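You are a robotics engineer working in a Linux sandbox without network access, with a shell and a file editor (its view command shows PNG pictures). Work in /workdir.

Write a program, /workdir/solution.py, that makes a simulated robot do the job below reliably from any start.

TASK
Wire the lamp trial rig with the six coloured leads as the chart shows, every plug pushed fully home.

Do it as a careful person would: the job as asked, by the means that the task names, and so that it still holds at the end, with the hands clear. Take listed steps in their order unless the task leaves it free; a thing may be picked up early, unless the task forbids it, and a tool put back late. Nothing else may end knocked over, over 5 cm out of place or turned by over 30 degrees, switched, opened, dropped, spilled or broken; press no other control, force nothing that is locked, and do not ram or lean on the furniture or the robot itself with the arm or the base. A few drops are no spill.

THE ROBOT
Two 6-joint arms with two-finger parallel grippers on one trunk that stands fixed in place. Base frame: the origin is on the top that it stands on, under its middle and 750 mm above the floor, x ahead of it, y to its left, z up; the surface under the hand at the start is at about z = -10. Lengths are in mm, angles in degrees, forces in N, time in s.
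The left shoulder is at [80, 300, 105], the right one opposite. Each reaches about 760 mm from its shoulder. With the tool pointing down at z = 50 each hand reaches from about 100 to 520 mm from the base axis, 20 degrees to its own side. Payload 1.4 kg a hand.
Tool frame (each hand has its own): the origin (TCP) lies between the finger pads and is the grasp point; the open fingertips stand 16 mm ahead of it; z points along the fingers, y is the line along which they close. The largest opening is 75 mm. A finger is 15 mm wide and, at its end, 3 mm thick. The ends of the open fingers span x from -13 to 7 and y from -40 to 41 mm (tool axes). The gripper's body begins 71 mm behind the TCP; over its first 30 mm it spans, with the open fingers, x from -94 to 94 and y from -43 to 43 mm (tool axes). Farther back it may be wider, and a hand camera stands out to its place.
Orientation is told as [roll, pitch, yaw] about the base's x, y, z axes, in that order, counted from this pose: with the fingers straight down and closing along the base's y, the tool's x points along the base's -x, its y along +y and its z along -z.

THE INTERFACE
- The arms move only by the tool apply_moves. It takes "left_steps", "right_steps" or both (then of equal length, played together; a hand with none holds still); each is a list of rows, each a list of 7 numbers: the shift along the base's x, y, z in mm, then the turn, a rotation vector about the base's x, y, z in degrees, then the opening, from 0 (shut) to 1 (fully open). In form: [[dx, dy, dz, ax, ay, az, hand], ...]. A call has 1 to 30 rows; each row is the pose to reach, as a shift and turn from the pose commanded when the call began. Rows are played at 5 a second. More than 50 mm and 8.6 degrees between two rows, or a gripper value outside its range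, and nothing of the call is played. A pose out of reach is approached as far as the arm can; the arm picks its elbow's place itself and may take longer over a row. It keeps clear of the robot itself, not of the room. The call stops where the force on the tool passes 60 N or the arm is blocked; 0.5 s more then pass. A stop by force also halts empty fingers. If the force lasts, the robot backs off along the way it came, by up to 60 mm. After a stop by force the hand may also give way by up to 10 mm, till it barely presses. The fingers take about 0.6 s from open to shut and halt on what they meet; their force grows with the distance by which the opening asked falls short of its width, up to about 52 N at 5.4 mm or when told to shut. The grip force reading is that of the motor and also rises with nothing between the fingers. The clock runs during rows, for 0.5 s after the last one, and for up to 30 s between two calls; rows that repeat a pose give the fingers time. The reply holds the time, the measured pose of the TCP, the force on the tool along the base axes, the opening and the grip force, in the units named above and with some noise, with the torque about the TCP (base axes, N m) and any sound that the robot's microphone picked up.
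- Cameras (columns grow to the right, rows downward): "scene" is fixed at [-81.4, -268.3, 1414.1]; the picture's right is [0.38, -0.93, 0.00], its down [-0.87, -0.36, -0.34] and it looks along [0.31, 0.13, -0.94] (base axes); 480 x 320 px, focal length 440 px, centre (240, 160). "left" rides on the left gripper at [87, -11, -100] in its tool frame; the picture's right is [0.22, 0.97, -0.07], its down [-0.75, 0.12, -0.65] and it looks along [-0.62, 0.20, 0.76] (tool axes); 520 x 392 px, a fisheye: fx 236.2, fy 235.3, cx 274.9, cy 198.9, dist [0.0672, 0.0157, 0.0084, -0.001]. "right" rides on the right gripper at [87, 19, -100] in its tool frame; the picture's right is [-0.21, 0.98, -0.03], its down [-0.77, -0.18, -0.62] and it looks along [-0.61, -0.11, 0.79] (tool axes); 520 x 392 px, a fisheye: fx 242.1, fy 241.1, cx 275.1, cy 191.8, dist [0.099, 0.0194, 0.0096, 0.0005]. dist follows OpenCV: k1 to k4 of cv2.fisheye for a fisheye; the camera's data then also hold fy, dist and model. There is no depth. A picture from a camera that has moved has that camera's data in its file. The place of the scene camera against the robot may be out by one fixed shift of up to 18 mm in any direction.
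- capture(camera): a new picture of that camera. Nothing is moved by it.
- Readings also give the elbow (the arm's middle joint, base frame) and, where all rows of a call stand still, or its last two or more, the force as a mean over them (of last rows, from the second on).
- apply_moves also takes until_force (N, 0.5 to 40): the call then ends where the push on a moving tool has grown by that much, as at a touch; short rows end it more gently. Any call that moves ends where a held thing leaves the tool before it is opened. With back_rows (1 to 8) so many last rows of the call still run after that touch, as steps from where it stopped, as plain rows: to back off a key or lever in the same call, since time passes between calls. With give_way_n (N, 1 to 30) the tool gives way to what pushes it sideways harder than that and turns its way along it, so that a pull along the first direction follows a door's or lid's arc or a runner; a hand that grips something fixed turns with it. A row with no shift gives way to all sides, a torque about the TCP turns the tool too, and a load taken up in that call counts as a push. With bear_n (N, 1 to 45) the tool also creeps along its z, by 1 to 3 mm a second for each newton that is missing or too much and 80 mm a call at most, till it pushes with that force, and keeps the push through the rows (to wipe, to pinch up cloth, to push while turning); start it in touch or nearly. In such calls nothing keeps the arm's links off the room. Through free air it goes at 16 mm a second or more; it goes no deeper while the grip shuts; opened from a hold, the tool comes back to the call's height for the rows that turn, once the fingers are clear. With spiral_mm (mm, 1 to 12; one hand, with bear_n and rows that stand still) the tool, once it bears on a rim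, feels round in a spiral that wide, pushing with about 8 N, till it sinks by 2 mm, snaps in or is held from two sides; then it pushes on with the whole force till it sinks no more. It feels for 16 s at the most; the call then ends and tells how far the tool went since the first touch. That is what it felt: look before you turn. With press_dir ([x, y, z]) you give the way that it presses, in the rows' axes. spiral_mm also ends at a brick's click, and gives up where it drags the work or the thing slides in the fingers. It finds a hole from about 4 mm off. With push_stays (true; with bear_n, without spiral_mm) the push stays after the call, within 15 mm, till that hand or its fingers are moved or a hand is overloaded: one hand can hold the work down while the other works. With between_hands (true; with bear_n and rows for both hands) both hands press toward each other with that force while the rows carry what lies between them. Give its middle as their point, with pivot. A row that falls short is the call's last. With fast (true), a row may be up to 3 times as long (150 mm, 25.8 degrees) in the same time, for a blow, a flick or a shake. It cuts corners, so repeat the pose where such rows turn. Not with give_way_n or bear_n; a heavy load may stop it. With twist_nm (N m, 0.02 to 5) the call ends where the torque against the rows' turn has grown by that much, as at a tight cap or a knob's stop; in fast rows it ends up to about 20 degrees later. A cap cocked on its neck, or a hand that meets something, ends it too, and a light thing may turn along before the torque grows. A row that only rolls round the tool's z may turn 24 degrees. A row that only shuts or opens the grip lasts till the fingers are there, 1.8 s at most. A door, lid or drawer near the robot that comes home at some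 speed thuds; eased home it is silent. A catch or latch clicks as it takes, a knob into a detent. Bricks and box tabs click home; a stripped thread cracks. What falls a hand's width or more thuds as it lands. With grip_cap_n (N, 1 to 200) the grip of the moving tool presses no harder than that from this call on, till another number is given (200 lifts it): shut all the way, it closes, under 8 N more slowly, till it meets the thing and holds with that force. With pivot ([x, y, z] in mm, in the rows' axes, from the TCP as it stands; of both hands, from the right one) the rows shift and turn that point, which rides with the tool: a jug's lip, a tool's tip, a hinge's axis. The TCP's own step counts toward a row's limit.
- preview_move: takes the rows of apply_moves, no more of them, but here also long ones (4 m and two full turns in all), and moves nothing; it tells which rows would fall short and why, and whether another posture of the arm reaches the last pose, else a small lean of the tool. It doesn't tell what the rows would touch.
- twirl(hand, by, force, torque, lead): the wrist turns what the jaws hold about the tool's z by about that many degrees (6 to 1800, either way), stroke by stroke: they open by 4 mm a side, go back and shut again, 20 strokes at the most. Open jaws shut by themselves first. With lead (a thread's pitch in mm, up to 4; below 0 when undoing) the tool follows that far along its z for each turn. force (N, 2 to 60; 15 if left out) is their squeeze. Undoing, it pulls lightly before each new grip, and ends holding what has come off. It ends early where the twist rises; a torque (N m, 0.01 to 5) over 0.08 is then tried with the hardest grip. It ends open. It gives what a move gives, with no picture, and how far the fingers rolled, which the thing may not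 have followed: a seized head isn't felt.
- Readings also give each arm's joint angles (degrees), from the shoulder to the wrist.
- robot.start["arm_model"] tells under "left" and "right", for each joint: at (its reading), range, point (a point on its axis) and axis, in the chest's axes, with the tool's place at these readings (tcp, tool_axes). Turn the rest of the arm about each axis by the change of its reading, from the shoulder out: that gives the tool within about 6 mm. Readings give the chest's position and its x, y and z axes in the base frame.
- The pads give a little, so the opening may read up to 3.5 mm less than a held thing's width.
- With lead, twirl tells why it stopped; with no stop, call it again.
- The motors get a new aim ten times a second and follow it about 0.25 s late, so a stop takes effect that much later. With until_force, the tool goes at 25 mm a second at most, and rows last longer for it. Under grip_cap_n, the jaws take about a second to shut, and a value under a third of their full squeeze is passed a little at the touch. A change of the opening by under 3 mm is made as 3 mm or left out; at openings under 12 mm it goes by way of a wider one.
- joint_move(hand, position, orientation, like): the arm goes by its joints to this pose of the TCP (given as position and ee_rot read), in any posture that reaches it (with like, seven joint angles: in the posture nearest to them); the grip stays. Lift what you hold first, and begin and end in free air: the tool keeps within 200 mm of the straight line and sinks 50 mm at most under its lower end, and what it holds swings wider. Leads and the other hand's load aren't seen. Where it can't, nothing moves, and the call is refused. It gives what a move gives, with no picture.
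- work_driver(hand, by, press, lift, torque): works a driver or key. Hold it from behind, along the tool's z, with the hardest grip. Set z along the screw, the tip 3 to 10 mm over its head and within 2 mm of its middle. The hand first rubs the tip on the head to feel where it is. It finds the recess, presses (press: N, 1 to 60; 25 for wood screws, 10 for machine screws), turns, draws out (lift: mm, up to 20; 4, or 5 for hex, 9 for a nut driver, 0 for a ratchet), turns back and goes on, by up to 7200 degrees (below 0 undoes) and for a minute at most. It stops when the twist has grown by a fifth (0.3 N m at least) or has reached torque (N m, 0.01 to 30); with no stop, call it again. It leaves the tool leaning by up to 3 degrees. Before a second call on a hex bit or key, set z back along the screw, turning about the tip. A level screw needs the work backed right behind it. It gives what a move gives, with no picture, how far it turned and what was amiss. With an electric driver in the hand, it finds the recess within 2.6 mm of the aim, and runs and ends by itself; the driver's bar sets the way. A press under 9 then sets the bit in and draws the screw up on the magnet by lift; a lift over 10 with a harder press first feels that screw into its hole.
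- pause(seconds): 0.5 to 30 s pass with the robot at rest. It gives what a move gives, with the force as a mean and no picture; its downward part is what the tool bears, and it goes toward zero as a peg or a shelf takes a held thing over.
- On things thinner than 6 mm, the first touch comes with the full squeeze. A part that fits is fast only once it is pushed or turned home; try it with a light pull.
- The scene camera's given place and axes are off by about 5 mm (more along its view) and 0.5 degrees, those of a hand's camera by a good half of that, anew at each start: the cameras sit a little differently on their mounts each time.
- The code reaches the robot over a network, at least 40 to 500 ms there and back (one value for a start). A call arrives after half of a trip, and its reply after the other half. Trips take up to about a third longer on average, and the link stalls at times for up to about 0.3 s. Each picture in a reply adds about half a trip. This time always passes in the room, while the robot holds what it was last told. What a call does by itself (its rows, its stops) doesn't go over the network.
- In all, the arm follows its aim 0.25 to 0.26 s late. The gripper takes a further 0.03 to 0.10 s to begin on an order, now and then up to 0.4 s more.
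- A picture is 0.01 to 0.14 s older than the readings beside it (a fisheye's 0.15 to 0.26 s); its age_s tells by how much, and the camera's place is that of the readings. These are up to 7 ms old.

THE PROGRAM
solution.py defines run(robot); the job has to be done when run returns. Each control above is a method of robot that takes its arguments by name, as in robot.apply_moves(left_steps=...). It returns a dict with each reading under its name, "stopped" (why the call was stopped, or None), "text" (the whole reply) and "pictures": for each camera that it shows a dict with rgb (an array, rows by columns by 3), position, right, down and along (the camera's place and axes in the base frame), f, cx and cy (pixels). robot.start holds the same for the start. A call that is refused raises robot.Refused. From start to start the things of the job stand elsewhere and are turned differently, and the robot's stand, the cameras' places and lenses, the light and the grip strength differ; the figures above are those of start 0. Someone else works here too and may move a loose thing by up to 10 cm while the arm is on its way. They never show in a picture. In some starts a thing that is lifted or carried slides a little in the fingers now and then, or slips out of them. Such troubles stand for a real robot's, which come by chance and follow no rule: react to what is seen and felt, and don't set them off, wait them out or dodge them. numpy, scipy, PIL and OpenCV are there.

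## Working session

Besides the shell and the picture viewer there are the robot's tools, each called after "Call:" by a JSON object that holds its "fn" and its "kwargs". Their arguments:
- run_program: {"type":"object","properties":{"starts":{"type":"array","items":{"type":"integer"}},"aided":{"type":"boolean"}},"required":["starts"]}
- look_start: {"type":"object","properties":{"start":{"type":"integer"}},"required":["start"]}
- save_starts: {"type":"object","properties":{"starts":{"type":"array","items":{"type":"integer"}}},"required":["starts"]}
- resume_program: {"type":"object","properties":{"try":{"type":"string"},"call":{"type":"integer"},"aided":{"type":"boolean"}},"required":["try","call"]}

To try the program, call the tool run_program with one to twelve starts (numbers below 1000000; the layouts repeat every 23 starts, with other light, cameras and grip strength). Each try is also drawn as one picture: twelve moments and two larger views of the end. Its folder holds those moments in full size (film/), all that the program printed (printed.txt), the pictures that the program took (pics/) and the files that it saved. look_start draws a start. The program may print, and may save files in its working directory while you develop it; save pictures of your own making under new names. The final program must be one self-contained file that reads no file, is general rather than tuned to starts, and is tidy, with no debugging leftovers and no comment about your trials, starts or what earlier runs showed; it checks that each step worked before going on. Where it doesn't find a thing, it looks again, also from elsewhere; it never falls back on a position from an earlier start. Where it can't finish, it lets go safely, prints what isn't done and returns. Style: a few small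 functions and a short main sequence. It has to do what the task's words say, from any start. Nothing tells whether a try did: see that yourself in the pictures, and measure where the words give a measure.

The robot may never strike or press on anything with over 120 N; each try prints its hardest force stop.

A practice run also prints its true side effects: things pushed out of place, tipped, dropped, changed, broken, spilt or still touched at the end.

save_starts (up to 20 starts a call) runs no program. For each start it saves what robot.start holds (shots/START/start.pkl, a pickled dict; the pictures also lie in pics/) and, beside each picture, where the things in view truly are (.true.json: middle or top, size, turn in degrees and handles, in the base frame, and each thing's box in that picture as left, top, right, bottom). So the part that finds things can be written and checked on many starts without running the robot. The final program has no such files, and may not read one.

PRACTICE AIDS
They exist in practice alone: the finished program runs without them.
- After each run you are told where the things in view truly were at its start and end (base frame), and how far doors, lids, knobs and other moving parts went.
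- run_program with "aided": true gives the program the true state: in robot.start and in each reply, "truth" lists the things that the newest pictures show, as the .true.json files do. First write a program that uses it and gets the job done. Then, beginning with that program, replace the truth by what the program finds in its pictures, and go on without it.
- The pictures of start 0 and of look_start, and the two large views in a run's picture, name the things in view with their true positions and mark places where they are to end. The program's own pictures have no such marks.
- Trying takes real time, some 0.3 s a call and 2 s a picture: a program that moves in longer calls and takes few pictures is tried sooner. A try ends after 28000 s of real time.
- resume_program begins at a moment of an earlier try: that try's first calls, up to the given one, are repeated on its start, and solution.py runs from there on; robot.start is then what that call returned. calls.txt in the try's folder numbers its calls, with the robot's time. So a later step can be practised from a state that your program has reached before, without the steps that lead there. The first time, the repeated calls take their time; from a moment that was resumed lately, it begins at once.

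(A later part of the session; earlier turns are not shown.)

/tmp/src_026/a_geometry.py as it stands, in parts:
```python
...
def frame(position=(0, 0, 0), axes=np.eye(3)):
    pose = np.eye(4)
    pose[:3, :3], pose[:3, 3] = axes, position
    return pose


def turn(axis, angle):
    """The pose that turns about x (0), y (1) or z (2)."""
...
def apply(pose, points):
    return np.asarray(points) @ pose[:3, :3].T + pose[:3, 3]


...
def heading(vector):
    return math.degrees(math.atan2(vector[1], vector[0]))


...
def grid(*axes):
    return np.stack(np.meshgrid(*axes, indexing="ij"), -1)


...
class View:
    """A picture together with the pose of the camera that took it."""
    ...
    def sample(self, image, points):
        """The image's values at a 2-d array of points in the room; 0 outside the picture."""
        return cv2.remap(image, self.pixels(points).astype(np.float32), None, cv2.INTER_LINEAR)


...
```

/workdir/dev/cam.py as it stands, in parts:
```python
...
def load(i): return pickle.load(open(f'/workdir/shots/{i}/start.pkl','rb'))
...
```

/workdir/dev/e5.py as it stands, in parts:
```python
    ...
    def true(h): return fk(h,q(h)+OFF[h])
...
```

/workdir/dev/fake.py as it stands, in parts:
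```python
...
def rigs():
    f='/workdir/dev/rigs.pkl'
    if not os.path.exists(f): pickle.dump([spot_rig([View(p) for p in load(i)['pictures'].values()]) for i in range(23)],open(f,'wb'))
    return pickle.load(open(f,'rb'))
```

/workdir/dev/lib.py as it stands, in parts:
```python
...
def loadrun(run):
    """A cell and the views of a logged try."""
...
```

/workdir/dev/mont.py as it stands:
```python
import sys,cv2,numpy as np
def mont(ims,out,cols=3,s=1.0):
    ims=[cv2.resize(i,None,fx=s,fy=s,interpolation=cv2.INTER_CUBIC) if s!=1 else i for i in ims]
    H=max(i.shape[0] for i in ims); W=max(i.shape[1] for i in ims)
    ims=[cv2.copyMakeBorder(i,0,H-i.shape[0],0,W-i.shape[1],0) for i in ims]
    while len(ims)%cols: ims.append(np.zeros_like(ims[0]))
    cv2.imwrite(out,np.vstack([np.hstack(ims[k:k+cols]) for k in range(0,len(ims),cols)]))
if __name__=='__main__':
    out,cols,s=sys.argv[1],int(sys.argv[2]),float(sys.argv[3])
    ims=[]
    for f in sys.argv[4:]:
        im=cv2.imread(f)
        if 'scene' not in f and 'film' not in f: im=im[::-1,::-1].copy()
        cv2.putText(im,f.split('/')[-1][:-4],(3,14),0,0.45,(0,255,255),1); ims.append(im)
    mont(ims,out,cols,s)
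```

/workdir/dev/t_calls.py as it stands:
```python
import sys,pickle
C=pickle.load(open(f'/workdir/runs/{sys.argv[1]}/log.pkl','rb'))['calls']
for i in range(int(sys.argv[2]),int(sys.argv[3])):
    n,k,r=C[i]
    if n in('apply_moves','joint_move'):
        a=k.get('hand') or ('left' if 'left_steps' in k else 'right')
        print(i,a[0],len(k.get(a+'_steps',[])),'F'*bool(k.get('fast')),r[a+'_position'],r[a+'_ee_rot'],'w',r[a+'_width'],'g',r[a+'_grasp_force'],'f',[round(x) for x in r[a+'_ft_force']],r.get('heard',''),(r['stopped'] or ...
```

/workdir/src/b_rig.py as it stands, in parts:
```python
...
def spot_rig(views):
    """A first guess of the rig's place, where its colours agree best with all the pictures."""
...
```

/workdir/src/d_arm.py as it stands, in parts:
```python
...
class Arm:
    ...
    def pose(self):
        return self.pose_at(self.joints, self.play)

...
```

```bash
cd /workdir; for s in 54 55 56 57; do echo "=== $s"; python3 dev/sm.py 027_start$s | cut -c1-330; done; grep EXTRA runs/027_start54/dev.txt | cut -c1-300 | head
```

```text
=== 54
 <OOR>^x8 <OOR>^x7 <OOR>^x8 <OOR>^x7 <OOR>^x7 <OOR>^x7 <OOR>^x7 <OOR>^x8 <OOR>^x8 <OOR>^x8 <OOR>^x8 <OOR>^x7 <OOR>^x8 <OOR>^x11 <OOR>^x14 <OOR>^x13 <OOR>^x9 <OOR>^x11 <OOR>^x11 <OOR>^x6 <OOR>^x5 <OOR>^x7 <OOR>^x4 <OOR>^x8 <OOR>^x6 <OOR>^x7 <OOR>^x6 <OOR>^x7 <OOR>^x7 <OOR>^x7 <OOR>^x7 <OOR>^x6 <OOR>^x7 <OOR>^x7 <OOR>^x6 <OOR>^x6 
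=== 55

79 v23 yel move(344,-293|112) 0.97 r(t0) (324,-200|79) h24:.99 w12.2 lay
108 v24 yel.. (323,-200|87) 0.98 r(t36) DRIVER 2 h27:.94 w12.2ttttppp IN
140 v30 yel. (284,-460|-70) 0.89 r(t36) WARM IN h32:.94 w12.2tttppp IN
168 v35 bro (358,-88|-85) 0.99 l(t36) SURGE IN h36:.97 w12.0tttpp IN
196 v39 bro. (333,291|84) 0.99 l(t40) SUPPLY OUT h41:.94 w12.2tttpp IN
221 v44 whi (326,-664|-71) 0.95 r(t36) AMBER IN h45:.78 w12.2ttttpp IN
248 v48 whi. move(211,-257|102) 0.97 r(t0) (292,-412|-45) h50:.98 w12.2 lay
287 v50 whi.. (219,-302|74) 0.94 r(t36) DRIVER 3 h53:.94 w12.2ttttpp IN
318 v56 pur (283,208|58) 0.98 r(t36) DUSK OUT h57:.96 w12.2tttppp|ttttpp IN
350 v61 pur. (179,-198|-131) 0.94 l(t40) DRIVER DIM h63:.84 w12.2tttpp IN
382 v66 red (53,-492|-136) 0.98 r(t36) COOL IN h67:.95 w12.2ttttppp|tttpp IN
417 v71 red.~~~ move(140,-187|105) 0.98 l(t-20)F (238,-182|79) h73:.93 w12.2 lay
455 v73 red. (236,-177|81) 0.93 r(t36) DRIVER 1 h75:.95 w12.0ttppp|ttppp|ttppp|tttpp IN
505 v81 bla (128,124|140) 0.89 r(t36) SURGE OUT h82:.88 w12.0tttpp IN
529 v85 bla. (120,-69|-141) 0.86 l(t36) DRIVER IN h87:.90 w12.2tttttpp IN check_sockets end [] real 1199
=== 56

79 v23 bro (378,-13|-92) 0.99 l(t36) SURGE IN h24:.95 w12.0tttpp IN
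107 v27 bro. (329,338|92) 0.95 l(t40) SUPPLY OUT h29:.94 w12.0ttpp IN
131 v32 yel move(324,-175|120) 0.99 l(t-35)F (337,-103|77) h33:.90 w12.0 lay
162 v33 yel.. (332,-99|79) 0.98 r(t36) DRIVER 2 h36:.96 w12.0tttpp IN
196 v39 yel. (327,-415|-58) 0.98 r(t36) WARM IN h41:.94 w12.0tttpp IN
222 v44 whi (295,-179|77) 0.95 r(t36) DRIVER 3 h45:.96 w12.0ttpp IN
243 v48 whi. (283,-559|-52) 0.96 r(t36) AMBER IN h50:.93 w12.2tttppp|tttppp IN
277 v54 pur (319,230|102) 0.97 r(t40) DUSK OUT h55:.94 w12.0tttpp IN
301 v58 pur. (221,-132|-97) 0.94 l(t40) DRIVER DIM !purple plug is not where it was seen
317 v60 pur. (220,-133|-98) 0.91 l(t40) DRIVER DIM !purple plug is not where it was seen
335 v62 pur. move(220,-133|-98) 0.92 l(t20) (272,-144|-84) h64:.92 w12.0 lay
376 v64 pur. (271,-146|-77) 0.98 l(t40) DRIVER DIM h66:.94 w12.0ttttppp|ttttpp IN
419 v70 bla (193,219|45) 0.85 l(t36) SURGE OUT h71:.84 w12.0ttttppp IN
448 v74 bla. (154,-41|-143) 0.83 l(t36) DRIVER IN h76:.86 w12.0tttttppp|tttppp IN
486 v80 red (87,-508|-132) 0.94 r(t36) COOL IN h81:.97 w12.0ttpp IN
512 v84 red. move(217,-159|140) 0.98 l(t-20)F (291,-125|61) h86:.93 w12.0 lay
551 v86 red. (283,-124|90) 0.91 r(t36) DRIVER 1 h88:.95 w12.0ttppp|tttttppp|ttppp|tttttppp|ttpppp|ttppp|ttttpp IN check_sockets end [] real 1388
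=== 57

81 v23 bro (286,-83|-26) 0.99 l(t36) SURGE IN h24:.94 w12.2tttpp IN
108 v27 bro... !no brown plug can be found and reached
122 v30 bro... drag(320,94|165) l(t-20)F (305,16|165) !lead was not gripped
152 v33 bro... drag(332,92|165) l(t-20)F (304,18|165) !lead was not gripped
182 v36 bro... drag(310,188|165) l(t-20)F (280,68|165) lay
222 v39 bro. (332,99|-2) 0.98 l(t40) SUPPLY OUT h41:.94 w12.6t !plug doesn't follow hand lay
245 v43 bro.x9 move(107,553|-135) 0.82 l(t-0)F (147,504|124) !brown plug is not where it was seen
294 v53 bro... move(-20,649|-135) 0.80 l(t0) (120,607|147) !brown plug is not where it was seen
322 v57 bro.x5 move(334,108|23) 0.80 l(t35) (322,82|6) h63:.81 !brown plug was not gripped lay
365 v63 bro... drag(326,92|45) l(t20) (326,-1|45) lay
409 v66 bro. move(308,146|106) 0.97 r(t20) (317,43|-19) h68:.97 !right arm can't reach
442 v68 bro. move(311,151|106) 0.97 l(t-0)F (322,67|20) h70:.88 w12.6 lay
474 v70 bro. (322,61|-14) 0.93 l(t40) SUPPLY OUT h72:.86 w12.9t held(1.2,3.6,10)tttppppp|t held(1.0,3.6,10)tppp|t held(1.0,3.9,11)tppp|t held(1.0,3.9,11)tppp|t held(1.0,3.9,11)tppppp|t held(1.0,4.3,12)tppp|t held(1.0,3.9,11)ttppppp|t held(1.0,3.9,11)tpppppp|t held(1.0,3.9,11)tppp| !plug didn't go into SUPPLY OUT lay
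564 v83 bro. (326,59|-22) 0.91 l(t40) SUPPLY OUT h85:.88 w12.6t held(1.0,2.8,9)tttppppp|t held(1.2,2.8,9)tppp|t held(1.0,2.8,8)ttppp|t held(1.0,2.8,8)ttpppp|t held(0.8,3.1,9)tppppp|t held(0.8,3.1,9)tppp|t held(0.8,2.8,8)ttppppp|t held(1.0,2.8,8)tppp|t held(1.0,2.8,8)tttpppppp| !plug didn't go into SUPPLY OUT lay
659 v96 yel (317,-604|-97) 0.95 r(t36) WARM IN h97:.93 w12.2ttttpp IN
686 v100 yel. (322,-212|38) 0.97 r(t36) DRIVER 2 h102:.94 w12.2ttpp IN
711 v105 pur (270,281|70) 0.99 r(t40) DUSK OUT h106:.94 w12.6ttp IN
733 v109 pur. (215,-63|-67) 0.97 l(t40) DRIVER DIM h111:.93 w12.2tttttpp IN
766 v114 whi (254,-161|92) 0.98 r(t36) DRIVER 3 h115:.95 w12.2ttpp IN
792 v118 whi. (251,-584|-75) 0.92 r(t36) AMBER IN h120:.88 w12.2tttpp IN
818 v123 red (189,-564|-68) 0.99 r(t36) COOL IN h124:.94 w12.2tttttppp|ttttpp IN
852 v128 red. move(184,-233|134) 0.97 r(t0) (288,-195|57) h130:.99 w12.6 lay
891 v130 red. (287,-195|58) 0.98 r(t36) DRIVER 1 h132:.95 w12.2ttpp IN
916 v135 bla (210,166|19) 0.96 l(t36) SURGE OUT h136:.93 w12.6tttttpp IN
944 v139 bla. (135,-110|-125) 0.90 l(t36) DRIVER IN h141:.87 w12.2tttppp|ttpp IN check_sockets
998 v148 bro.. drag(270,80|165) l(t-20)F (312,195|165) lay
1030 v150 bro... drag(346,170|105) l(t-35)F (276,74|105) lay
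1059 v153 bro. (280,65|-66) 0.90 l(t40) SUPPLY OUT h155:.85 w12.9t held(0.8,1.8,-6)ttppp|t held(0.8,2.1,-6)ttppp|t held(0.8,2.1,-6)tppp|t held(0.8,2.0,-6)ttppp|t held(0.5,1.8,-6)ttppp|t held(0.5,1.8,-6)ttpppppppp|t held(0.5,1.8,-6)tttppp|t held(0.5,1.8,-6)ttppp|t held(0.8,2.0,-6)tppp| !plug didn't go into SUPPLY OUT lay
1150 v166 bro... drag(328,94|165) l(t-35)F (315,193|165) !lead was not gripped
1188 v169 bro. move(287,81|-88) 0.97 l(t20) (308,160|-28) h171:.99 w12.9 lay
1221 v171 bro. (312,159|-1) 0.98 l(t40) SUPPLY OUT h173:.94 w12.2ttpp IN check_sockets end [] real 2416
  79   93 v22 EXTRA {'stopped in row 10 (right hand)': 'the force on the tool passed its limit at 76 N (the readings are from after the stop); the commanded pose is now the measured one'} stopped in row 10 (right hand): the force on the tool passed its limit at 76 N (the readings are from after the 
  80   94 v22 EXTRA {'right hand out of reach, approached as far as the arm can': 'row 1 (row 1: joint 4 at its end (1 is at the shoulder); short by 32.0 mm and 8.0 degrees)'} None
  89  107 v22 EXTRA {'right hand out of reach, approached as far as the arm can': 'row 1 (row 1: joint 4 at its end (1 is at the shoulder); short by 27.0 mm and 4.0 degrees)'} None
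  97  109 v22 EXTRA {'right hand out of reach, approached as far as the arm can': 'row 1 (row 1: joint 4 at its end (1 is at the shoulder); short by 27.0 mm and 4.0 degrees)'} None
 106  111 v22 EXTRA {'right hand out of reach, approached as far as the arm can': 'row 1 (row 1: joint 4 at its end (1 is at the shoulder); short by 27.0 mm and 4.0 degrees)'} None
 114  113 v22 EXTRA {'right hand out of reach, approached as far as the arm can': 'row 1 (row 1: joint 4 at its end (1 is at the shoulder); short by 27.0 mm and 4.0 degrees)'} None
 122  115 v22 EXTRA {'right hand out of reach, approached as far as the arm can': 'row 1 (row 1: joint 4 at its end (1 is at the shoulder); short by 27.0 mm and 4.0 degrees)'} None
 130  116 v22 EXTRA {'right hand out of reach, approached as far as the arm can': 'row 1 (row 1: joint 4 at its end (1 is at the shoulder); short by 26.0 mm and 4.0 degrees)'} None
 138  118 v22 EXTRA {'right hand out of reach, approached as far as the arm can': 'row 1 (row 1: joint 4 at its end (1 is at the shoulder); short by 27.0 mm and 4.0 degrees)'} None
 147  120 v22 EXTRA {'right hand out of reach, approached as far as the arm can': 'row 1 (row 1: joint 4 at its end (1 is at the shoulder); short by 27.0 mm and 4.0 degrees)'} None
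```

View /workdir/runs/027_start54/film.png

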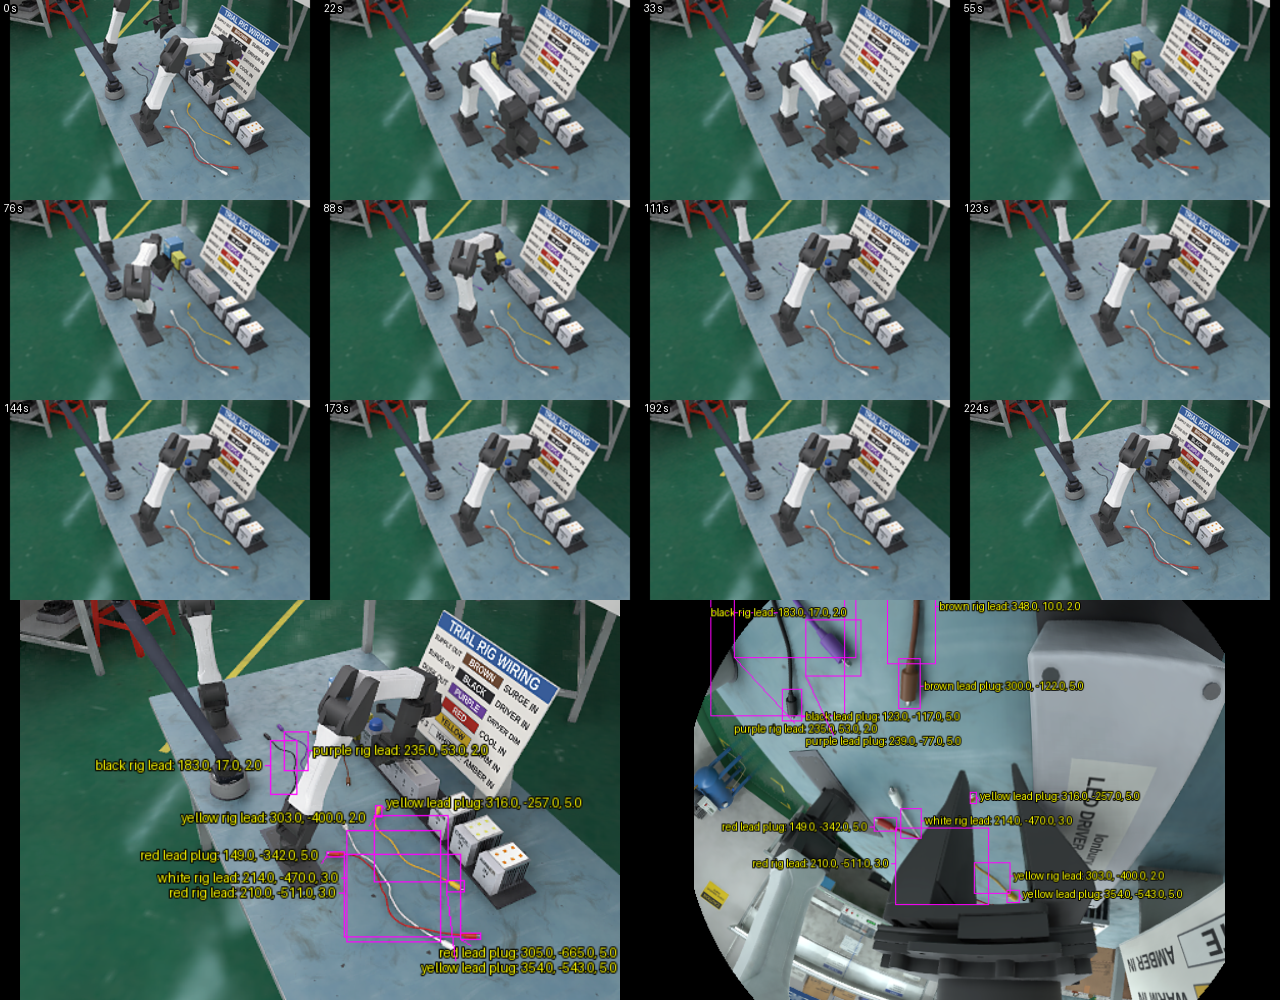

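```bash
cd /workdir && python3 dev/t_calls.py 027_start54 70 92; cat > /tmp/t6.py <<'E'
exec(open('/workdir/dev/lib.py').read())
c,V,C=loadrun('027_start54'); print(c.D['numbers']); g=spot_rig([View(p) for p in c.D['start']['pictures'].values()]); print(g.pose[:3,3],heading(g.pose[:,1]),len(V))
for i in range(74,90):
    print(i,C[i][0],C[i][2].get('right_joint angles'),C[i][2]['text'][:200] if C[i][0][0]=='p' else '')
print(C[78][2]['text']); print(np.array(C[78][1]['right_steps']));print(np.array(C[79][1]['right_steps']))
print(c.arms[0].errors,c.arms[1].errors)
E
python3 /tmp/t6.py
```

```text
72 r 10  [257.4, -156.5, 106.5] [-0.3, -15.8, -71.6] w 27.2 g 0.0 f [0, 1, 1]  
75 r 8  [328.2, -239.8, 88.6] [-0.3, 7.8, -83.4] w 27.2 g 0.1 f [1, 0, 0]  
78 r 11  [378.4, -159.9, 81.0] [-18.6, -3.6, -85.4] w 27.2 g 0.1 f [2, 0, 0]  stopped in row 10 (right hand): the force on the tool passed its limit
79 r 7  [377.9, -160.3, 80.4] [-18.5, -3.3, -85.6] w 26.8 g 0.1 f [0, -1, 1]  
88 r 16  [377.9, -160.3, 80.5] [-18.5, -3.3, -85.6] w 26.8 g 0.0 f [1, 0, 1]  
[np.float64(649.2274354376469), np.float64(-103.56954300784045), np.float64(34.29089414768905), -56.18509662982838, np.float64(0.9995078395050508)]
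[671. -90.  35.] -52.0 23
74 preview_move None every row is in reach
75 apply_moves [-1.1, 2.4, 0.0, 112.2, 66.8, 82.3, 82.2] 
76 capture None 
77 preview_move None every row is in reach
78 apply_moves [16.4, 32.5, 0.0, 75.0, 91.3, 89.6, 102.3] 
79 apply_moves [16.3, 32.3, 0.0, 75.5, 91.0, 89.3, 102.3] 
80 preview_move None right hand would fall short: row 1, 2, 3, 4, 5, 6, 7, 8, 9, 10, 11, 12, 13, 14, 15, 16 (row 1: joint 4 at its end (1 is at the shoulder); short by 27.0 mm and 4.0 degrees; another posture of the arm r
81 preview_move None right hand would fall short: row 1, 2, 3, 4, 5, 6, 7, 8, 9, 10, 11, 12, 13, 14, 15 (row 1: joint 4 at its end (1 is at the shoulder); short by 30.0 mm and 5.0 degrees; another posture of the arm reach
82 preview_move None right hand would fall short: row 1, 2, 3, 4, 5, 6, 7, 8, 9, 10, 11, 12, 13, 14, 15, 16 (row 1: joint 4 at its end (1 is at the shoulder); short by 29.0 mm and 5.0 degrees; another posture of the arm r
83 preview_move None right hand would fall short: row 1, 2, 3, 4, 5, 6, 7, 8, 9, 10, 11, 12, 13, 14, 15, 16 (row 1: joint 4 at its end (1 is at the shoulder); short by 29.0 mm and 5.0 degrees; another posture of the arm r
84 preview_move None right hand would fall short: row 1, 2, 3, 4, 5, 6, 7, 8, 9, 10, 11, 12, 13, 14, 15, 16 (row 1: joint 4 at its end (1 is at the shoulder); short by 33.0 mm and 5.0 degrees; another posture of the arm r
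85 preview_move None right hand would fall short: row 1, 2, 3, 4, 5, 6, 7, 8, 9, 10, 11, 12, 13, 14, 15, 16 (row 1: joint 4 at its end (1 is at the shoulder); short by 23.0 mm and 5.0 degrees; another posture of the arm r
86 preview_move None right hand would fall short: row 1, 2, 3, 4, 5, 6, 7, 8, 9, 10, 11, 12, 13, 14, 15, 16, 17, 18 (row 1: joint 4 at its end (1 is at the shoulder); short by 32.0 mm and 7.0 degrees; another posture of t
87 preview_move None right hand would fall short: row 1, 2, 3, 4, 5, 6, 7, 8, 9, 10, 11, 12, 13, 14, 15, 16 (row 1: joint 4 at its end (1 is at the shoulder); short by 23.0 mm and 4.0 degrees; another posture of the arm r
88 apply_moves [16.3, 32.3, 0.0, 75.5, 91.0, 89.3, 102.3] 
89 preview_move None right hand would fall short: row 1, 2, 3, 4, 5, 6, 7, 8, 9, 10, 11, 12, 13, 14, 15, 16 (row 1: joint 4 at its end (1 is at the shoulder); short by 27.0 mm and 4.0 degrees; another posture of the arm r
time_s: 93.1
left_position: [111.6, 587.8, 147.9]
left_ee_rot: [-0.3, -4.7, 80.3]
left_ft_force: [-0.4, -0.1, 0.5]
left_mean force: [0.24, -1.83, -0.96]
left_moment: [0.01, 0.01, -0.01]
left_width: 27.4
left_grasp_force: 0.0
left_joint angles: [-80.0, 10.0, 0.0, 87.9, 77.5, 89.8, 0.3]
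left_elbow: [70.9, 365.0, 364.9]
right_position: [378.4, -159.9, 81.0]
right_ee_rot: [-18.6, -3.6, -85.4]
right_ft_force: [1.7, 0.3, 0.4]
right_mean force: [-49.24, -30.0, 23.49]
right_moment: [-0.03, -0.08, 0.0]
right_width: 27.2
right_grasp_force: 0.1
right_joint angles: [16.4, 32.5, 0.0, 75.0, 91.3, 89.6, 102.3]
right_elbow: [214.9, -254.1, 327.9]
right joints allow a turn about the tool's z of: [0.0, 0.0]
chest position: [0.0, 0.2, 105.0]
chest axes: [[1.0, 0.0003, 0.0], [-0.0003, 1.0, 0.0], [0.0, 0.0, 1.0]]
stops so far: 1, the hardest at 76 N
stopped in row 10 (right hand): the force on the tool passed its limit at 76 N (the readings are from after the stop); the commanded pose is now the measured one
[[ 27.01  23.95   0.26  -0.07  -1.1   -1.25   0.36]
 [ 47.39  47.24  -2.66   0.16  -1.08  -1.74   0.36]
 [ 62.06  69.62  -5.14   0.15   0.36  -2.22   0.36]
 [ 82.31  92.71  -7.33   0.36   0.44  -2.69   0.36]
 [102.51 115.79  -9.73   0.59   0.54  -3.15   0.36]
 [121.52 137.34 -12.51   0.83   0.66  -3.59   0.36]
 [138.12 155.95 -15.67   1.05   0.78  -3.99   0.36]
 [152.56 171.77 -19.24   1.26   0.9   -4.35   0.36]
 [152.56 171.77 -19.24   1.26   0.9   -4.35   0.36]
 [152.56 171.77 -19.24   1.26   0.9   -4.35   0.36]
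 [152.56 171.77 -19.24   1.26   0.9   -4.35   0.36]]
[[ 24.39  19.67  -4.7    4.81  -6.28  -1.05   0.36]
 [ 48.53  39.61  -4.75   9.85 -12.4   -1.74   0.36]
 [ 71.71  59.57  -0.23  15.08 -18.38  -2.06   0.36]
 [ 54.14  30.92  -0.87  13.56 -18.85  -0.77   0.36]
 [ 54.14  30.92  -0.87  13.56 -18.85  -0.77   0.36]
 [ 54.14  30.92  -0.87  13.56 -18.85  -0.77   0.36]
 [ 54.14  30.92  -0.87  13.56 -18.85  -0.77   0.36]]
[[ 0.39 -0.06 -0.04  0.06 -0.26  0.36]
 [ 0.04  0.13  0.52 -0.03  0.    0.01]
 [-0.11  0.3   0.03  0.06 -0.19  0.  ]
 [ 0.   -0.02  0.03  0.57  0.09  0.  ]
 [ 0.01  0.   -0.    0.   -0.   -0.  ]] [[-0.85  0.4   0.06  0.27 -1.04  0.55]
 [-0.28  0.07  0.22 -0.02 -0.02  0.  ]
 [ 0.1  -0.3  -0.04  0.02  0.03 -0.  ]
 [-0.   -0.06 -0.   -0.04  0.1  -0.  ]
 [ 0.    0.   -0.   -0.    0.    0.  ]]
```

Call:
{"fn": "save_starts", "kwargs": {"starts": [1000,1001,1002,1003,1004,1005,1006,1007,1008,1009,1010,1011,1012,1013,1014,1015,1016,1017,1018,1019]}}

```text
shots/1000: start.pkl, pics/000_scene.true.json, pics/000_right.true.json, pics/000_left.true.json
shots/1001: start.pkl, pics/000_scene.true.json, pics/000_right.true.json, pics/000_left.true.json
shots/1002: start.pkl, pics/000_scene.true.json, pics/000_right.true.json, pics/000_left.true.json
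shots/1003: start.pkl, pics/000_scene.true.json, pics/000_right.true.json, pics/000_left.true.json
shots/1004: start.pkl, pics/000_scene.true.json, pics/000_right.true.json, pics/000_left.true.json
shots/1005: start.pkl, pics/000_scene.true.json, pics/000_right.true.json, pics/000_left.true.json
shots/1006: start.pkl, pics/000_scene.true.json, pics/000_right.true.json, pics/000_left.true.json
shots/1007: start.pkl, pics/000_scene.true.json, pics/000_right.true.json, pics/000_left.true.json
shots/1008: start.pkl, pics/000_scene.true.json, pics/000_right.true.json, pics/000_left.true.json
shots/1009: start.pkl, pics/000_scene.true.json, pics/000_right.true.json, pics/000_left.true.json
shots/1010: start.pkl, pics/000_scene.true.json, pics/000_right.true.json, pics/000_left.true.json
shots/1011: start.pkl, pics/000_scene.true.json, pics/000_right.true.json, pics/000_left.true.json
shots/1012: start.pkl, pics/000_scene.true.json, pics/000_right.true.json, pics/000_left.true.json
shots/1013: start.pkl, pics/000_scene.true.json, pics/000_right.true.json, pics/000_left.true.json
shots/1014: start.pkl, pics/000_scene.true.json, pics/000_right.true.json, pics/000_left.true.json
shots/1015: start.pkl, pics/000_scene.true.json, pics/000_right.true.json, pics/000_left.true.json
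shots/1016: start.pkl, pics/000_scene.true.json, pics/000_right.true.json, pics/000_left.true.json
shots/1017: start.pkl, pics/000_scene.true.json, pics/000_right.true.json, pics/000_left.true.json
shots/1018: start.pkl, pics/000_scene.true.json, pics/000_right.true.json, pics/000_left.true.json
shots/1019: start.pkl, pics/000_scene.true.json, pics/000_right.true.json, pics/000_left.true.json
```

Call:
{"fn": "save_starts", "kwargs": {"starts": [1020,1021,1022,1023,1024,1025,1026,1027,1028,1029,1030,1031,1032,1033,1034,1035,1036,1037,1038,1039]}}

```text
shots/1020: start.pkl, pics/000_scene.true.json, pics/000_right.true.json, pics/000_left.true.json
shots/1021: start.pkl, pics/000_scene.true.json, pics/000_right.true.json, pics/000_left.true.json
shots/1022: start.pkl, pics/000_scene.true.json, pics/000_right.true.json, pics/000_left.true.json
shots/1023: start.pkl, pics/000_scene.true.json, pics/000_right.true.json, pics/000_left.true.json
shots/1024: start.pkl, pics/000_scene.true.json, pics/000_right.true.json, pics/000_left.true.json
shots/1025: start.pkl, pics/000_scene.true.json, pics/000_right.true.json, pics/000_left.true.json
shots/1026: start.pkl, pics/000_scene.true.json, pics/000_right.true.json, pics/000_left.true.json
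shots/1027: start.pkl, pics/000_scene.true.json, pics/000_right.true.json, pics/000_left.true.json
shots/1028: start.pkl, pics/000_scene.true.json, pics/000_right.true.json, pics/000_left.true.json
shots/1029: start.pkl, pics/000_scene.true.json, pics/000_right.true.json, pics/000_left.true.json
shots/1030: start.pkl, pics/000_scene.true.json, pics/000_right.true.json, pics/000_left.true.json
shots/1031: start.pkl, pics/000_scene.true.json, pics/000_right.true.json, pics/000_left.true.json
shots/1032: start.pkl, pics/000_scene.true.json, pics/000_right.true.json, pics/000_left.true.json
shots/1033: start.pkl, pics/000_scene.true.json, pics/000_right.true.json, pics/000_left.true.json
shots/1034: start.pkl, pics/000_scene.true.json, pics/000_right.true.json, pics/000_left.true.json
shots/1035: start.pkl, pics/000_scene.true.json, pics/000_right.true.json, pics/000_left.true.json
shots/1036: start.pkl, pics/000_scene.true.json, pics/000_right.true.json, pics/000_left.true.json
shots/1037: start.pkl, pics/000_scene.true.json, pics/000_right.true.json, pics/000_left.true.json
shots/1038: start.pkl, pics/000_scene.true.json, pics/000_right.true.json, pics/000_left.true.json
shots/1039: start.pkl, pics/000_scene.true.json, pics/000_right.true.json, pics/000_left.true.json
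```

Call:
{"fn": "save_starts", "kwargs": {"starts": [1040,1041,1042,1043,1044,1045,1046,1047,1048,1049,1050,1051,1052,1053,1054,1055,1056,1057,1058,54]}}

```text
shots/1040: start.pkl, pics/000_scene.true.json, pics/000_right.true.json, pics/000_left.true.json
shots/1041: start.pkl, pics/000_scene.true.json, pics/000_right.true.json, pics/000_left.true.json
shots/1042: start.pkl, pics/000_scene.true.json, pics/000_right.true.json, pics/000_left.true.json
shots/1043: start.pkl, pics/000_scene.true.json, pics/000_right.true.json, pics/000_left.true.json
shots/1044: start.pkl, pics/000_scene.true.json, pics/000_right.true.json, pics/000_left.true.json
shots/1045: start.pkl, pics/000_scene.true.json, pics/000_right.true.json, pics/000_left.true.json
shots/1046: start.pkl, pics/000_scene.true.json, pics/000_right.true.json, pics/000_left.true.json
shots/1047: start.pkl, pics/000_scene.true.json, pics/000_right.true.json, pics/000_left.true.json
shots/1048: start.pkl, pics/000_scene.true.json, pics/000_right.true.json, pics/000_left.true.json
shots/1049: start.pkl, pics/000_scene.true.json, pics/000_right.true.json, pics/000_left.true.json
shots/1050: start.pkl, pics/000_scene.true.json, pics/000_right.true.json, pics/000_left.true.json
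shots/1051: start.pkl, pics/000_scene.true.json, pics/000_right.true.json, pics/000_left.true.json
shots/1052: start.pkl, pics/000_scene.true.json, pics/000_right.true.json, pics/000_left.true.json
shots/1053: start.pkl, pics/000_scene.true.json, pics/000_right.true.json, pics/000_left.true.json
shots/1054: start.pkl, pics/000_scene.true.json, pics/000_right.true.json, pics/000_left.true.json
shots/1055: start.pkl, pics/000_scene.true.json, pics/000_right.true.json, pics/000_left.true.json
shots/1056: start.pkl, pics/000_scene.true.json, pics/000_right.true.json, pics/000_left.true.json
shots/1057: start.pkl, pics/000_scene.true.json, pics/000_right.true.json, pics/000_left.true.json
shots/1058: start.pkl, pics/000_scene.true.json, pics/000_right.true.json, pics/000_left.true.json
shots/54: start.pkl, pics/000_scene.true.json, pics/000_right.true.json, pics/000_left.true.json
```

```bash
cd /workdir; cat dev/cam.py | head -30; cat dev/t_spot.py; cat dev/mont.py; ls shots | wc -l; python3 -c "
import json;T=json.load(open('shots/54/pics/000_scene.true.json'));print(str(T)[:600])"
```

```text
import numpy as np, cv2, json, pickle
def camR(c): return np.array([c['right'],c['down'],c['along']],float).T
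def project(c,P):
    P=np.asarray(P,float); q=(P-np.asarray(c['position']))@camR(c)
    if c.get('model')=='fisheye':
        r=np.hypot(q[...,0],q[...,1])+1e-12; th=np.arctan2(r,q[...,2]); k=c['dist']; t2=th*th
        d=th*(1+t2*(k[0]+t2*(k[1]+t2*(k[2]+t2*k[3]))))
        return np.stack([c['cx']+c['f']*d*q[...,0]/r,c['cy']+c['fy']*d*q[...,1]/r],-1)
    return np.stack([c['cx']+c['f']*q[...,0]/q[...,2],c['cy']+c.get('fy',c['f'])*q[...,1]/q[...,2]],-1)
def load(i): return pickle.load(open(f'/workdir/shots/{i}/start.pkl','rb'))
def truth(i):
    th={}
    for c in ['scene','left','right']:
        for t in json.load(open(f'/workdir/shots/{i}/pics/000_{c}.true.json'))['things']:
            th[(t['name'],tuple(t['centre']))]=t
    return list(th.values())
def unproject(c,uv):
    uv=np.asarray(uv,float); x=(uv[...,0]-c['cx'])/c['f']; y=(uv[...,1]-c['cy'])/c.get('fy',c['f'])
    if c.get('model')=='fisheye':
        d=np.hypot(x,y)+1e-12; k=c['dist']; T=np.linspace(0,1.6,2000); t2=T*T
        th=np.interp(d,T*(1+t2*(k[0]+t2*(k[1]+t2*(k[2]+t2*k[3])))),T)
        q=np.stack([np.sin(th)*x/d,np.sin(th)*y/d,np.cos(th)],-1)
    else:
        q=np.stack([x,y,np.ones_like(x)],-1); q/=np.linalg.norm(q,axis=-1,keepdims=True)
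    return q@camR(c).T
def moved(c,x):
    from scipy.spatial.transform import Rotation as Rot
    R=Rot.from_rotvec(np.radians(x[3:6])).as_matrix(); c=dict(c)
    for k in ('right','down','along'): c[k]=R@c[k]
    c['position']=np.asarray(c['position'])+x[:3]; return c
from lib import *
ims=[]
for i in map(int,sys.argv[1:]):
    d=load(i); vs=[View(p) for p in d['pictures'].values()]; t=time.time()
    r=spot_rig(vs); print(i,r,spot_rig(vs[:1])-r,round(time.time()-t,1))
    im=vs[0].rgb[...,::-1].copy()
    for m,w,dp,top,_ in MODULES.values():
        cv2.polylines(im,[vs[0].pixels(apply(rig_pose(r),[(m-w/2,0,top),(m+w/2,0,top),(m+w/2,dp,top),(m-w/2,dp,top)])).round().astype('i4')],True,(0,0,255))
    ims.append(im)
mont(ims,'v/a.png',6,0.6)
import sys,cv2,numpy as np
def mont(ims,out,cols=3,s=1.0):
    ims=[cv2.resize(i,None,fx=s,fy=s,interpolation=cv2.INTER_CUBIC) if s!=1 else i for i in ims]
    H=max(i.shape[0] for i in ims); W=max(i.shape[1] for i in ims)
    ims=[cv2.copyMakeBorder(i,0,H-i.shape[0],0,W-i.shape[1],0) for i in ims]
    while len(ims)%cols: ims.append(np.zeros_like(ims[0]))
    cv2.imwrite(out,np.vstack([np.hstack(ims[k:k+cols]) for k in range(0,len(ims),cols)]))
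if __name__=='__main__':
    out,cols,s=sys.argv[1],int(sys.argv[2]),float(sys.argv[3])
    ims=[]
    for f in sys.argv[4:]:
        im=cv2.imread(f)
        if 'scene' not in f and 'film' not in f: im=im[::-1,::-1].copy()
        cv2.putText(im,f.split('/')[-1][:-4],(3,14),0,0.45,(0,255,255),1); ims.append(im)
    mont(ims,out,cols,s)
92
{'time_s': 0.0, 'things': [{'name': 'brown rig lead', 'centre': [348.0, 10.0, 2.0], 'corners': [[358.0, 98.0, 3.0], [333.0, 112.0, 5.0], [308.0, -105.0, 5.0], [308.0, -105.0, 5.0]], 'top_z': 5.0}, {'name': 'brown lead plug', 'centre': [315.0, 119.0, 5.0], 'size': [13.0, 13.0, 42.0], 'yaw': -110.0, 'tilt': 90, 'foot_top_z': [-2.0, 13.0]}, {'name': 'brown lead plug', 'centre': [300.0, -122.0, 5.0], 'size': [13.0, 13.0, 42.0], 'yaw': -25.0, 'tilt': 90, 'foot_top_z': [-2.0, 13.0]}, {'name': 'black rig lead', 'centre': [183.0, 17.0, 2.0], 'corners': [[175.0, 143.0, 5.0], [175.0, 143.0, 5.0], [136.0
```

```bash
cd /workdir && cat > dev/t_spot.py <<'E'
"""First guess of the rig at all saved starts, against the layout's usual place."""
exec(open('/workdir/dev/lib.py').read())
from multiprocessing import Pool
R=pickle.load(open('/workdir/dev/rigs.pkl','rb'))
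def one(i):
    vs=[View(p) for p in load(i)['pictures'].values()]; t=time.time(); r=spot_rig(vs)
    return i,np.array([*r.pose[:2,3],heading(r.pose[:,1])])-R[i%23][[0,1,3]],time.time()-t,vs[0].pose[:3,3]
if __name__=='__main__':
    cv2.setNumThreads(1)
    O=Pool(2).map(one,sorted(map(int,os.listdir('/workdir/shots')),key=lambda i:(i%23,i)))
    for k in range(23): print(k,*['%d%s'%(o[0],o[1].round().astype(int).tolist())+('' if o[3][2]>1300 else '*') for o in O if o[0]%23==k])
    print(np.mean([o[2] for o in O])); print(sorted({tuple((o[3]/50).round().astype(int).tolist()) for o in O}))
E
python3 dev/t_spot.py; python3 - <<'E'
import sys; sys.path.insert(0,'/workdir/dev')
from mont import mont; import cv2
ims=[]
for i in [54]+list(range(1000,1029)):
    im=cv2.imread(f'/workdir/shots/{i}/pics/000_scene.png'); cv2.putText(im,str(i),(3,24),0,.9,(0,255,255),2); ims.append(im)
mont(ims,'/workdir/v/a.png',6,.5)
E
```

```text
0 0[4, 4, 1] 23[8, 0, 0]* 1012[158, 56, 35]* 1035[1, -1, 0]* 1058[1, 3, 0]
1 1[-12, 3, -2] 24[0, 0, 1]* 1013[-11, 0, 2] 1036[0, 10, 0]
2 2[0, 0, 1]* 25[-15, 19, 2] 1014[-15, 19, 0]* 1037[-18, 12, 0]
3 3[-4, 8, 0] 26[7, 0, -2] 1015[11, 0, -2] 1038[11, -8, -3]*
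4 4[-4, 0, 1] 27[-18, -15, 0]* 1016[-22, -7, -1]* 1039[-3, 0, 0]*
5 5[0, -4, 0]* 28[19, 7, 0]* 1017[11, -11, 1] 1040[0, -4, 0]
6 6[0, 0, 0]* 29[4, 4, -3]* 1018[8, 4, -3]* 1041[26, -18, 1]*
7 7[0, 0, 0] 30[-11, -15, 2]* 1019[-7, -12, 0]* 1042[-15, -4, -1]*
8 8[0, 0, 0]* 31[0, -5, 0]* 54[270, 101, -52]* 1020[0, -12, 0] 1043[0, -8, 1]
9 9[0, 0, -1]* 1021[8, 4, -2] 1044[8, 0, 1]*
10 10[0, 0, 0]* 1022[-4, 15, -1]* 1045[-4, 19, -1]
11 11[0, 4, 0] 1000[-4, -10, -1] 1023[0, -15, -1]* 1046[8, -22, 1]
12 12[-4, 0, -1]* 1001[142, 53, 36]* 1024[195, 102, 49]* 1047[-8, 0, 3]
13 13[4, 8, -1]* 1002[7, -4, -1] 1025[7, 0, -1] 1048[0, 4, -1]*
14 14[0, 0, 0]* 1003[0, 18, 0] 1026[0, 0, -1]* 1049[8, 15, -1]*
15 15[0, 8, 0]* 1004[-19, 0, -2] 1027[-11, -4, -3]* 1050[-12, -7, -2]
16 16[0, 3, 0]* 1005[-4, 0, 0]* 1028[0, 3, -1]* 1051[7, 11, -1]
17 17[1, -1, 0] 1006[0, 0, 0]* 1029[-15, 14, -2]* 1052[0, 7, 0]*
18 18[184, 70, 43]* 1007[191, 127, 54]* 1030[-4, 0, 0]* 1053[4, -4, 0]*
19 19[0, 4, 0] 1008[-3, -1, 0]* 1031[4, -19, 1]* 1054[4, -8, 0]
20 20[-4, 4, 0]* 1009[15, -37, 0]* 1032[11, -37, -1]* 1055[26, -37, 0]*
21 21[-4, 4, 0]* 1010[-1, -11, 4] 1033[-1, -3, -1]* 1056[-8, -7, 1]
22 22[-4, -12, 2]* 1011[-4, -16, 1] 1034[8, 7, 1] 1057[-4, 11, 2]*
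7.805260380972987
[(-13, -31, 30), (-6, -39, 26), (-6, 3, 28), (-6, 19, 30), (-5, -22, 20), (-5, -4, 28), (-5, -2, 28), (-5, -2, 30), (-5, 0, 29), (-5, 1, 28), (-5, 1, 29), (-4, -26, 25), (-4, -2, 30), (-4, 2, 28), (-4, 2, 29), (-4, 4, 30), (-3, -7, 28), (-3, -6, 28), (-3, -5, 28), (-3, -3, 30), (-3, -2, 22), (-3, -1, 23), (-3, -1, 28), (-3, -1, 29), (-3, 0, 29), (-2, -9, 28), (-2, -8, 27), (-2, -7, 29), (-2, -6, 30), (-2, -5, 28), (-2, -4, 30), (-2, -1, 22), (-2, -1, 23), (-2, -1, 29), (-2, 0, 12), (-2, 0, 22), (-2, 2, 29), (-2, 11, 18), (-1, -6, 22), (-1, -6, 23), (-1, -6, 30), (-1, -5, 22), (-1, -5, 27), (-1, -5, 29), (-1, -1, 22), (-1, 0, 22), (-1, 1, 20), (-1, 1, 29), (-1, 3, 21), (-1, 6, 28), (0, -16, 14), (0, -2, 22), (0, -1, 22), (0, 1, 22), (0, 3, 21), (0, 4, 22), (0, 5, 22), (1, -4, 24), (1, -3, 22), (1, -3, 25), (1, -1, 24), (1, 0, 21), (1, 0, 23), (1, 3, 21), (2, -9, 22), (2, -6, 21), (2, -5, 22), (2, -5, 23), (2, -5, 24), (2, -4, 22), (2, -2, 22), (2, -2, 23), (2, -2, 24), (2, 1, 22), (2, 3, 23), (2, 4, 23), (3, -8, 22), (3, -7, 22), (3, -1, 23), (3, 0, 22), (4, -6, 23), (5, -9, 22), (12, -29, 13), (14, -22, 7), (15, -17, 15)]
```

View /workdir/v/a.png

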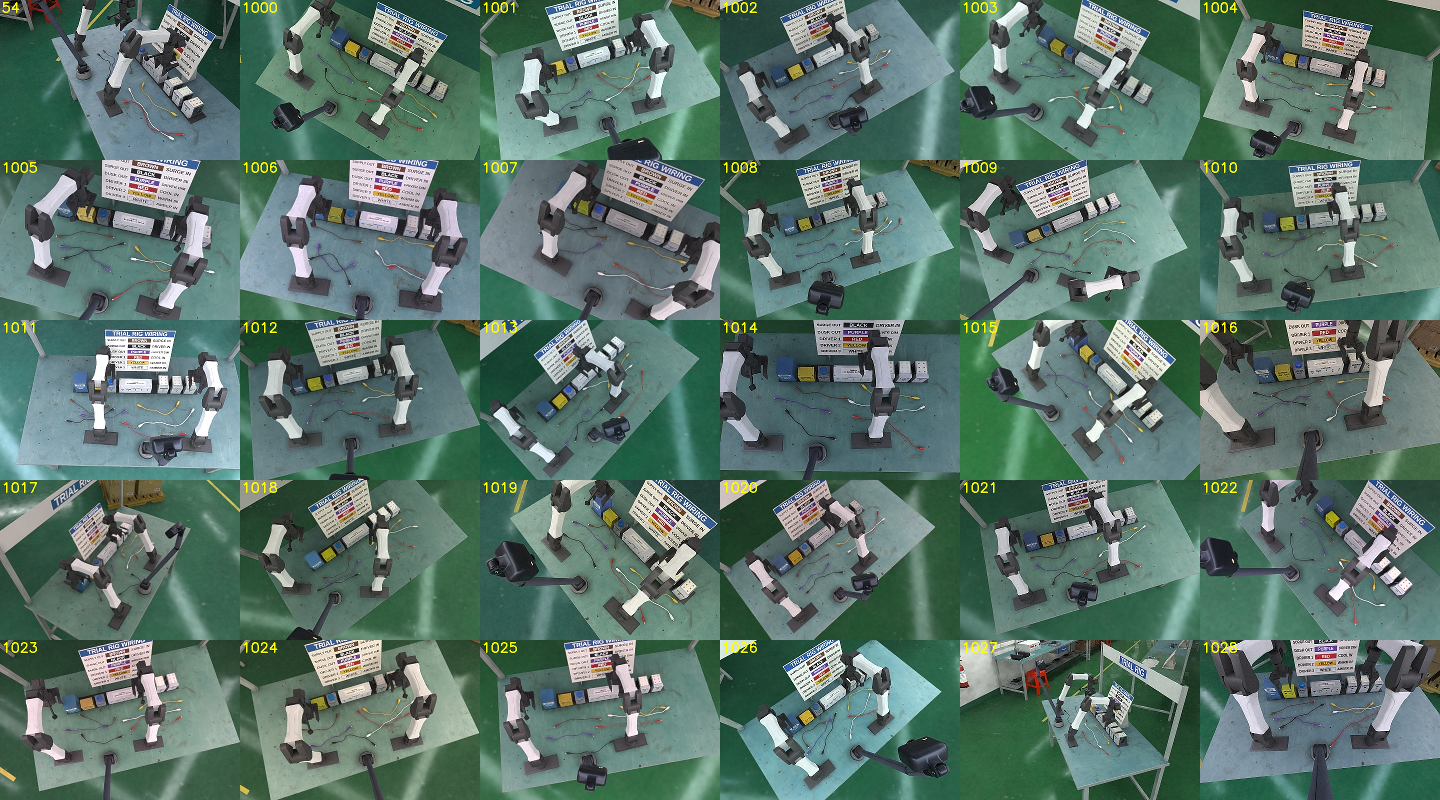

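```bash
cd /workdir && cat > /tmp/t7.py <<'E'
exec(open('/workdir/dev/lib.py').read())
ims=[]
for i in (1011,1004,1025,1010,1021,1008):
    vs=[View(p) for p in load(i)['pictures'].values()]; r=spot_rig(vs); P=r.pose@frame(111*Y)@turn(0,-19)
    G=grid(np.arange(460,-40,-1.),[0],np.arange(-250,280,1.))[:,0,:,::-1]; im=vs[0].sample(vs[0].rgb,apply(P,G))[...,::-1].copy()
    for h in range(0,460,50): cv2.putText(im,'-%d'%h,(0,460-h+4),0,.4,(0,0,255))
    for u in range(-200,260,50): cv2.putText(im,'|%d'%u,(250+u-2,490),0,.4,(0,0,255))
    ims.append(im)
mont(ims,'v/a.png',3,.85)
E
python3 /tmp/t7.py; python3 dev/mont.py v/b.png 4 .6 shots/{54,1012,1001,1024,18,1007}/pics/000_{left,right}.png
```

```text
(no output)
```

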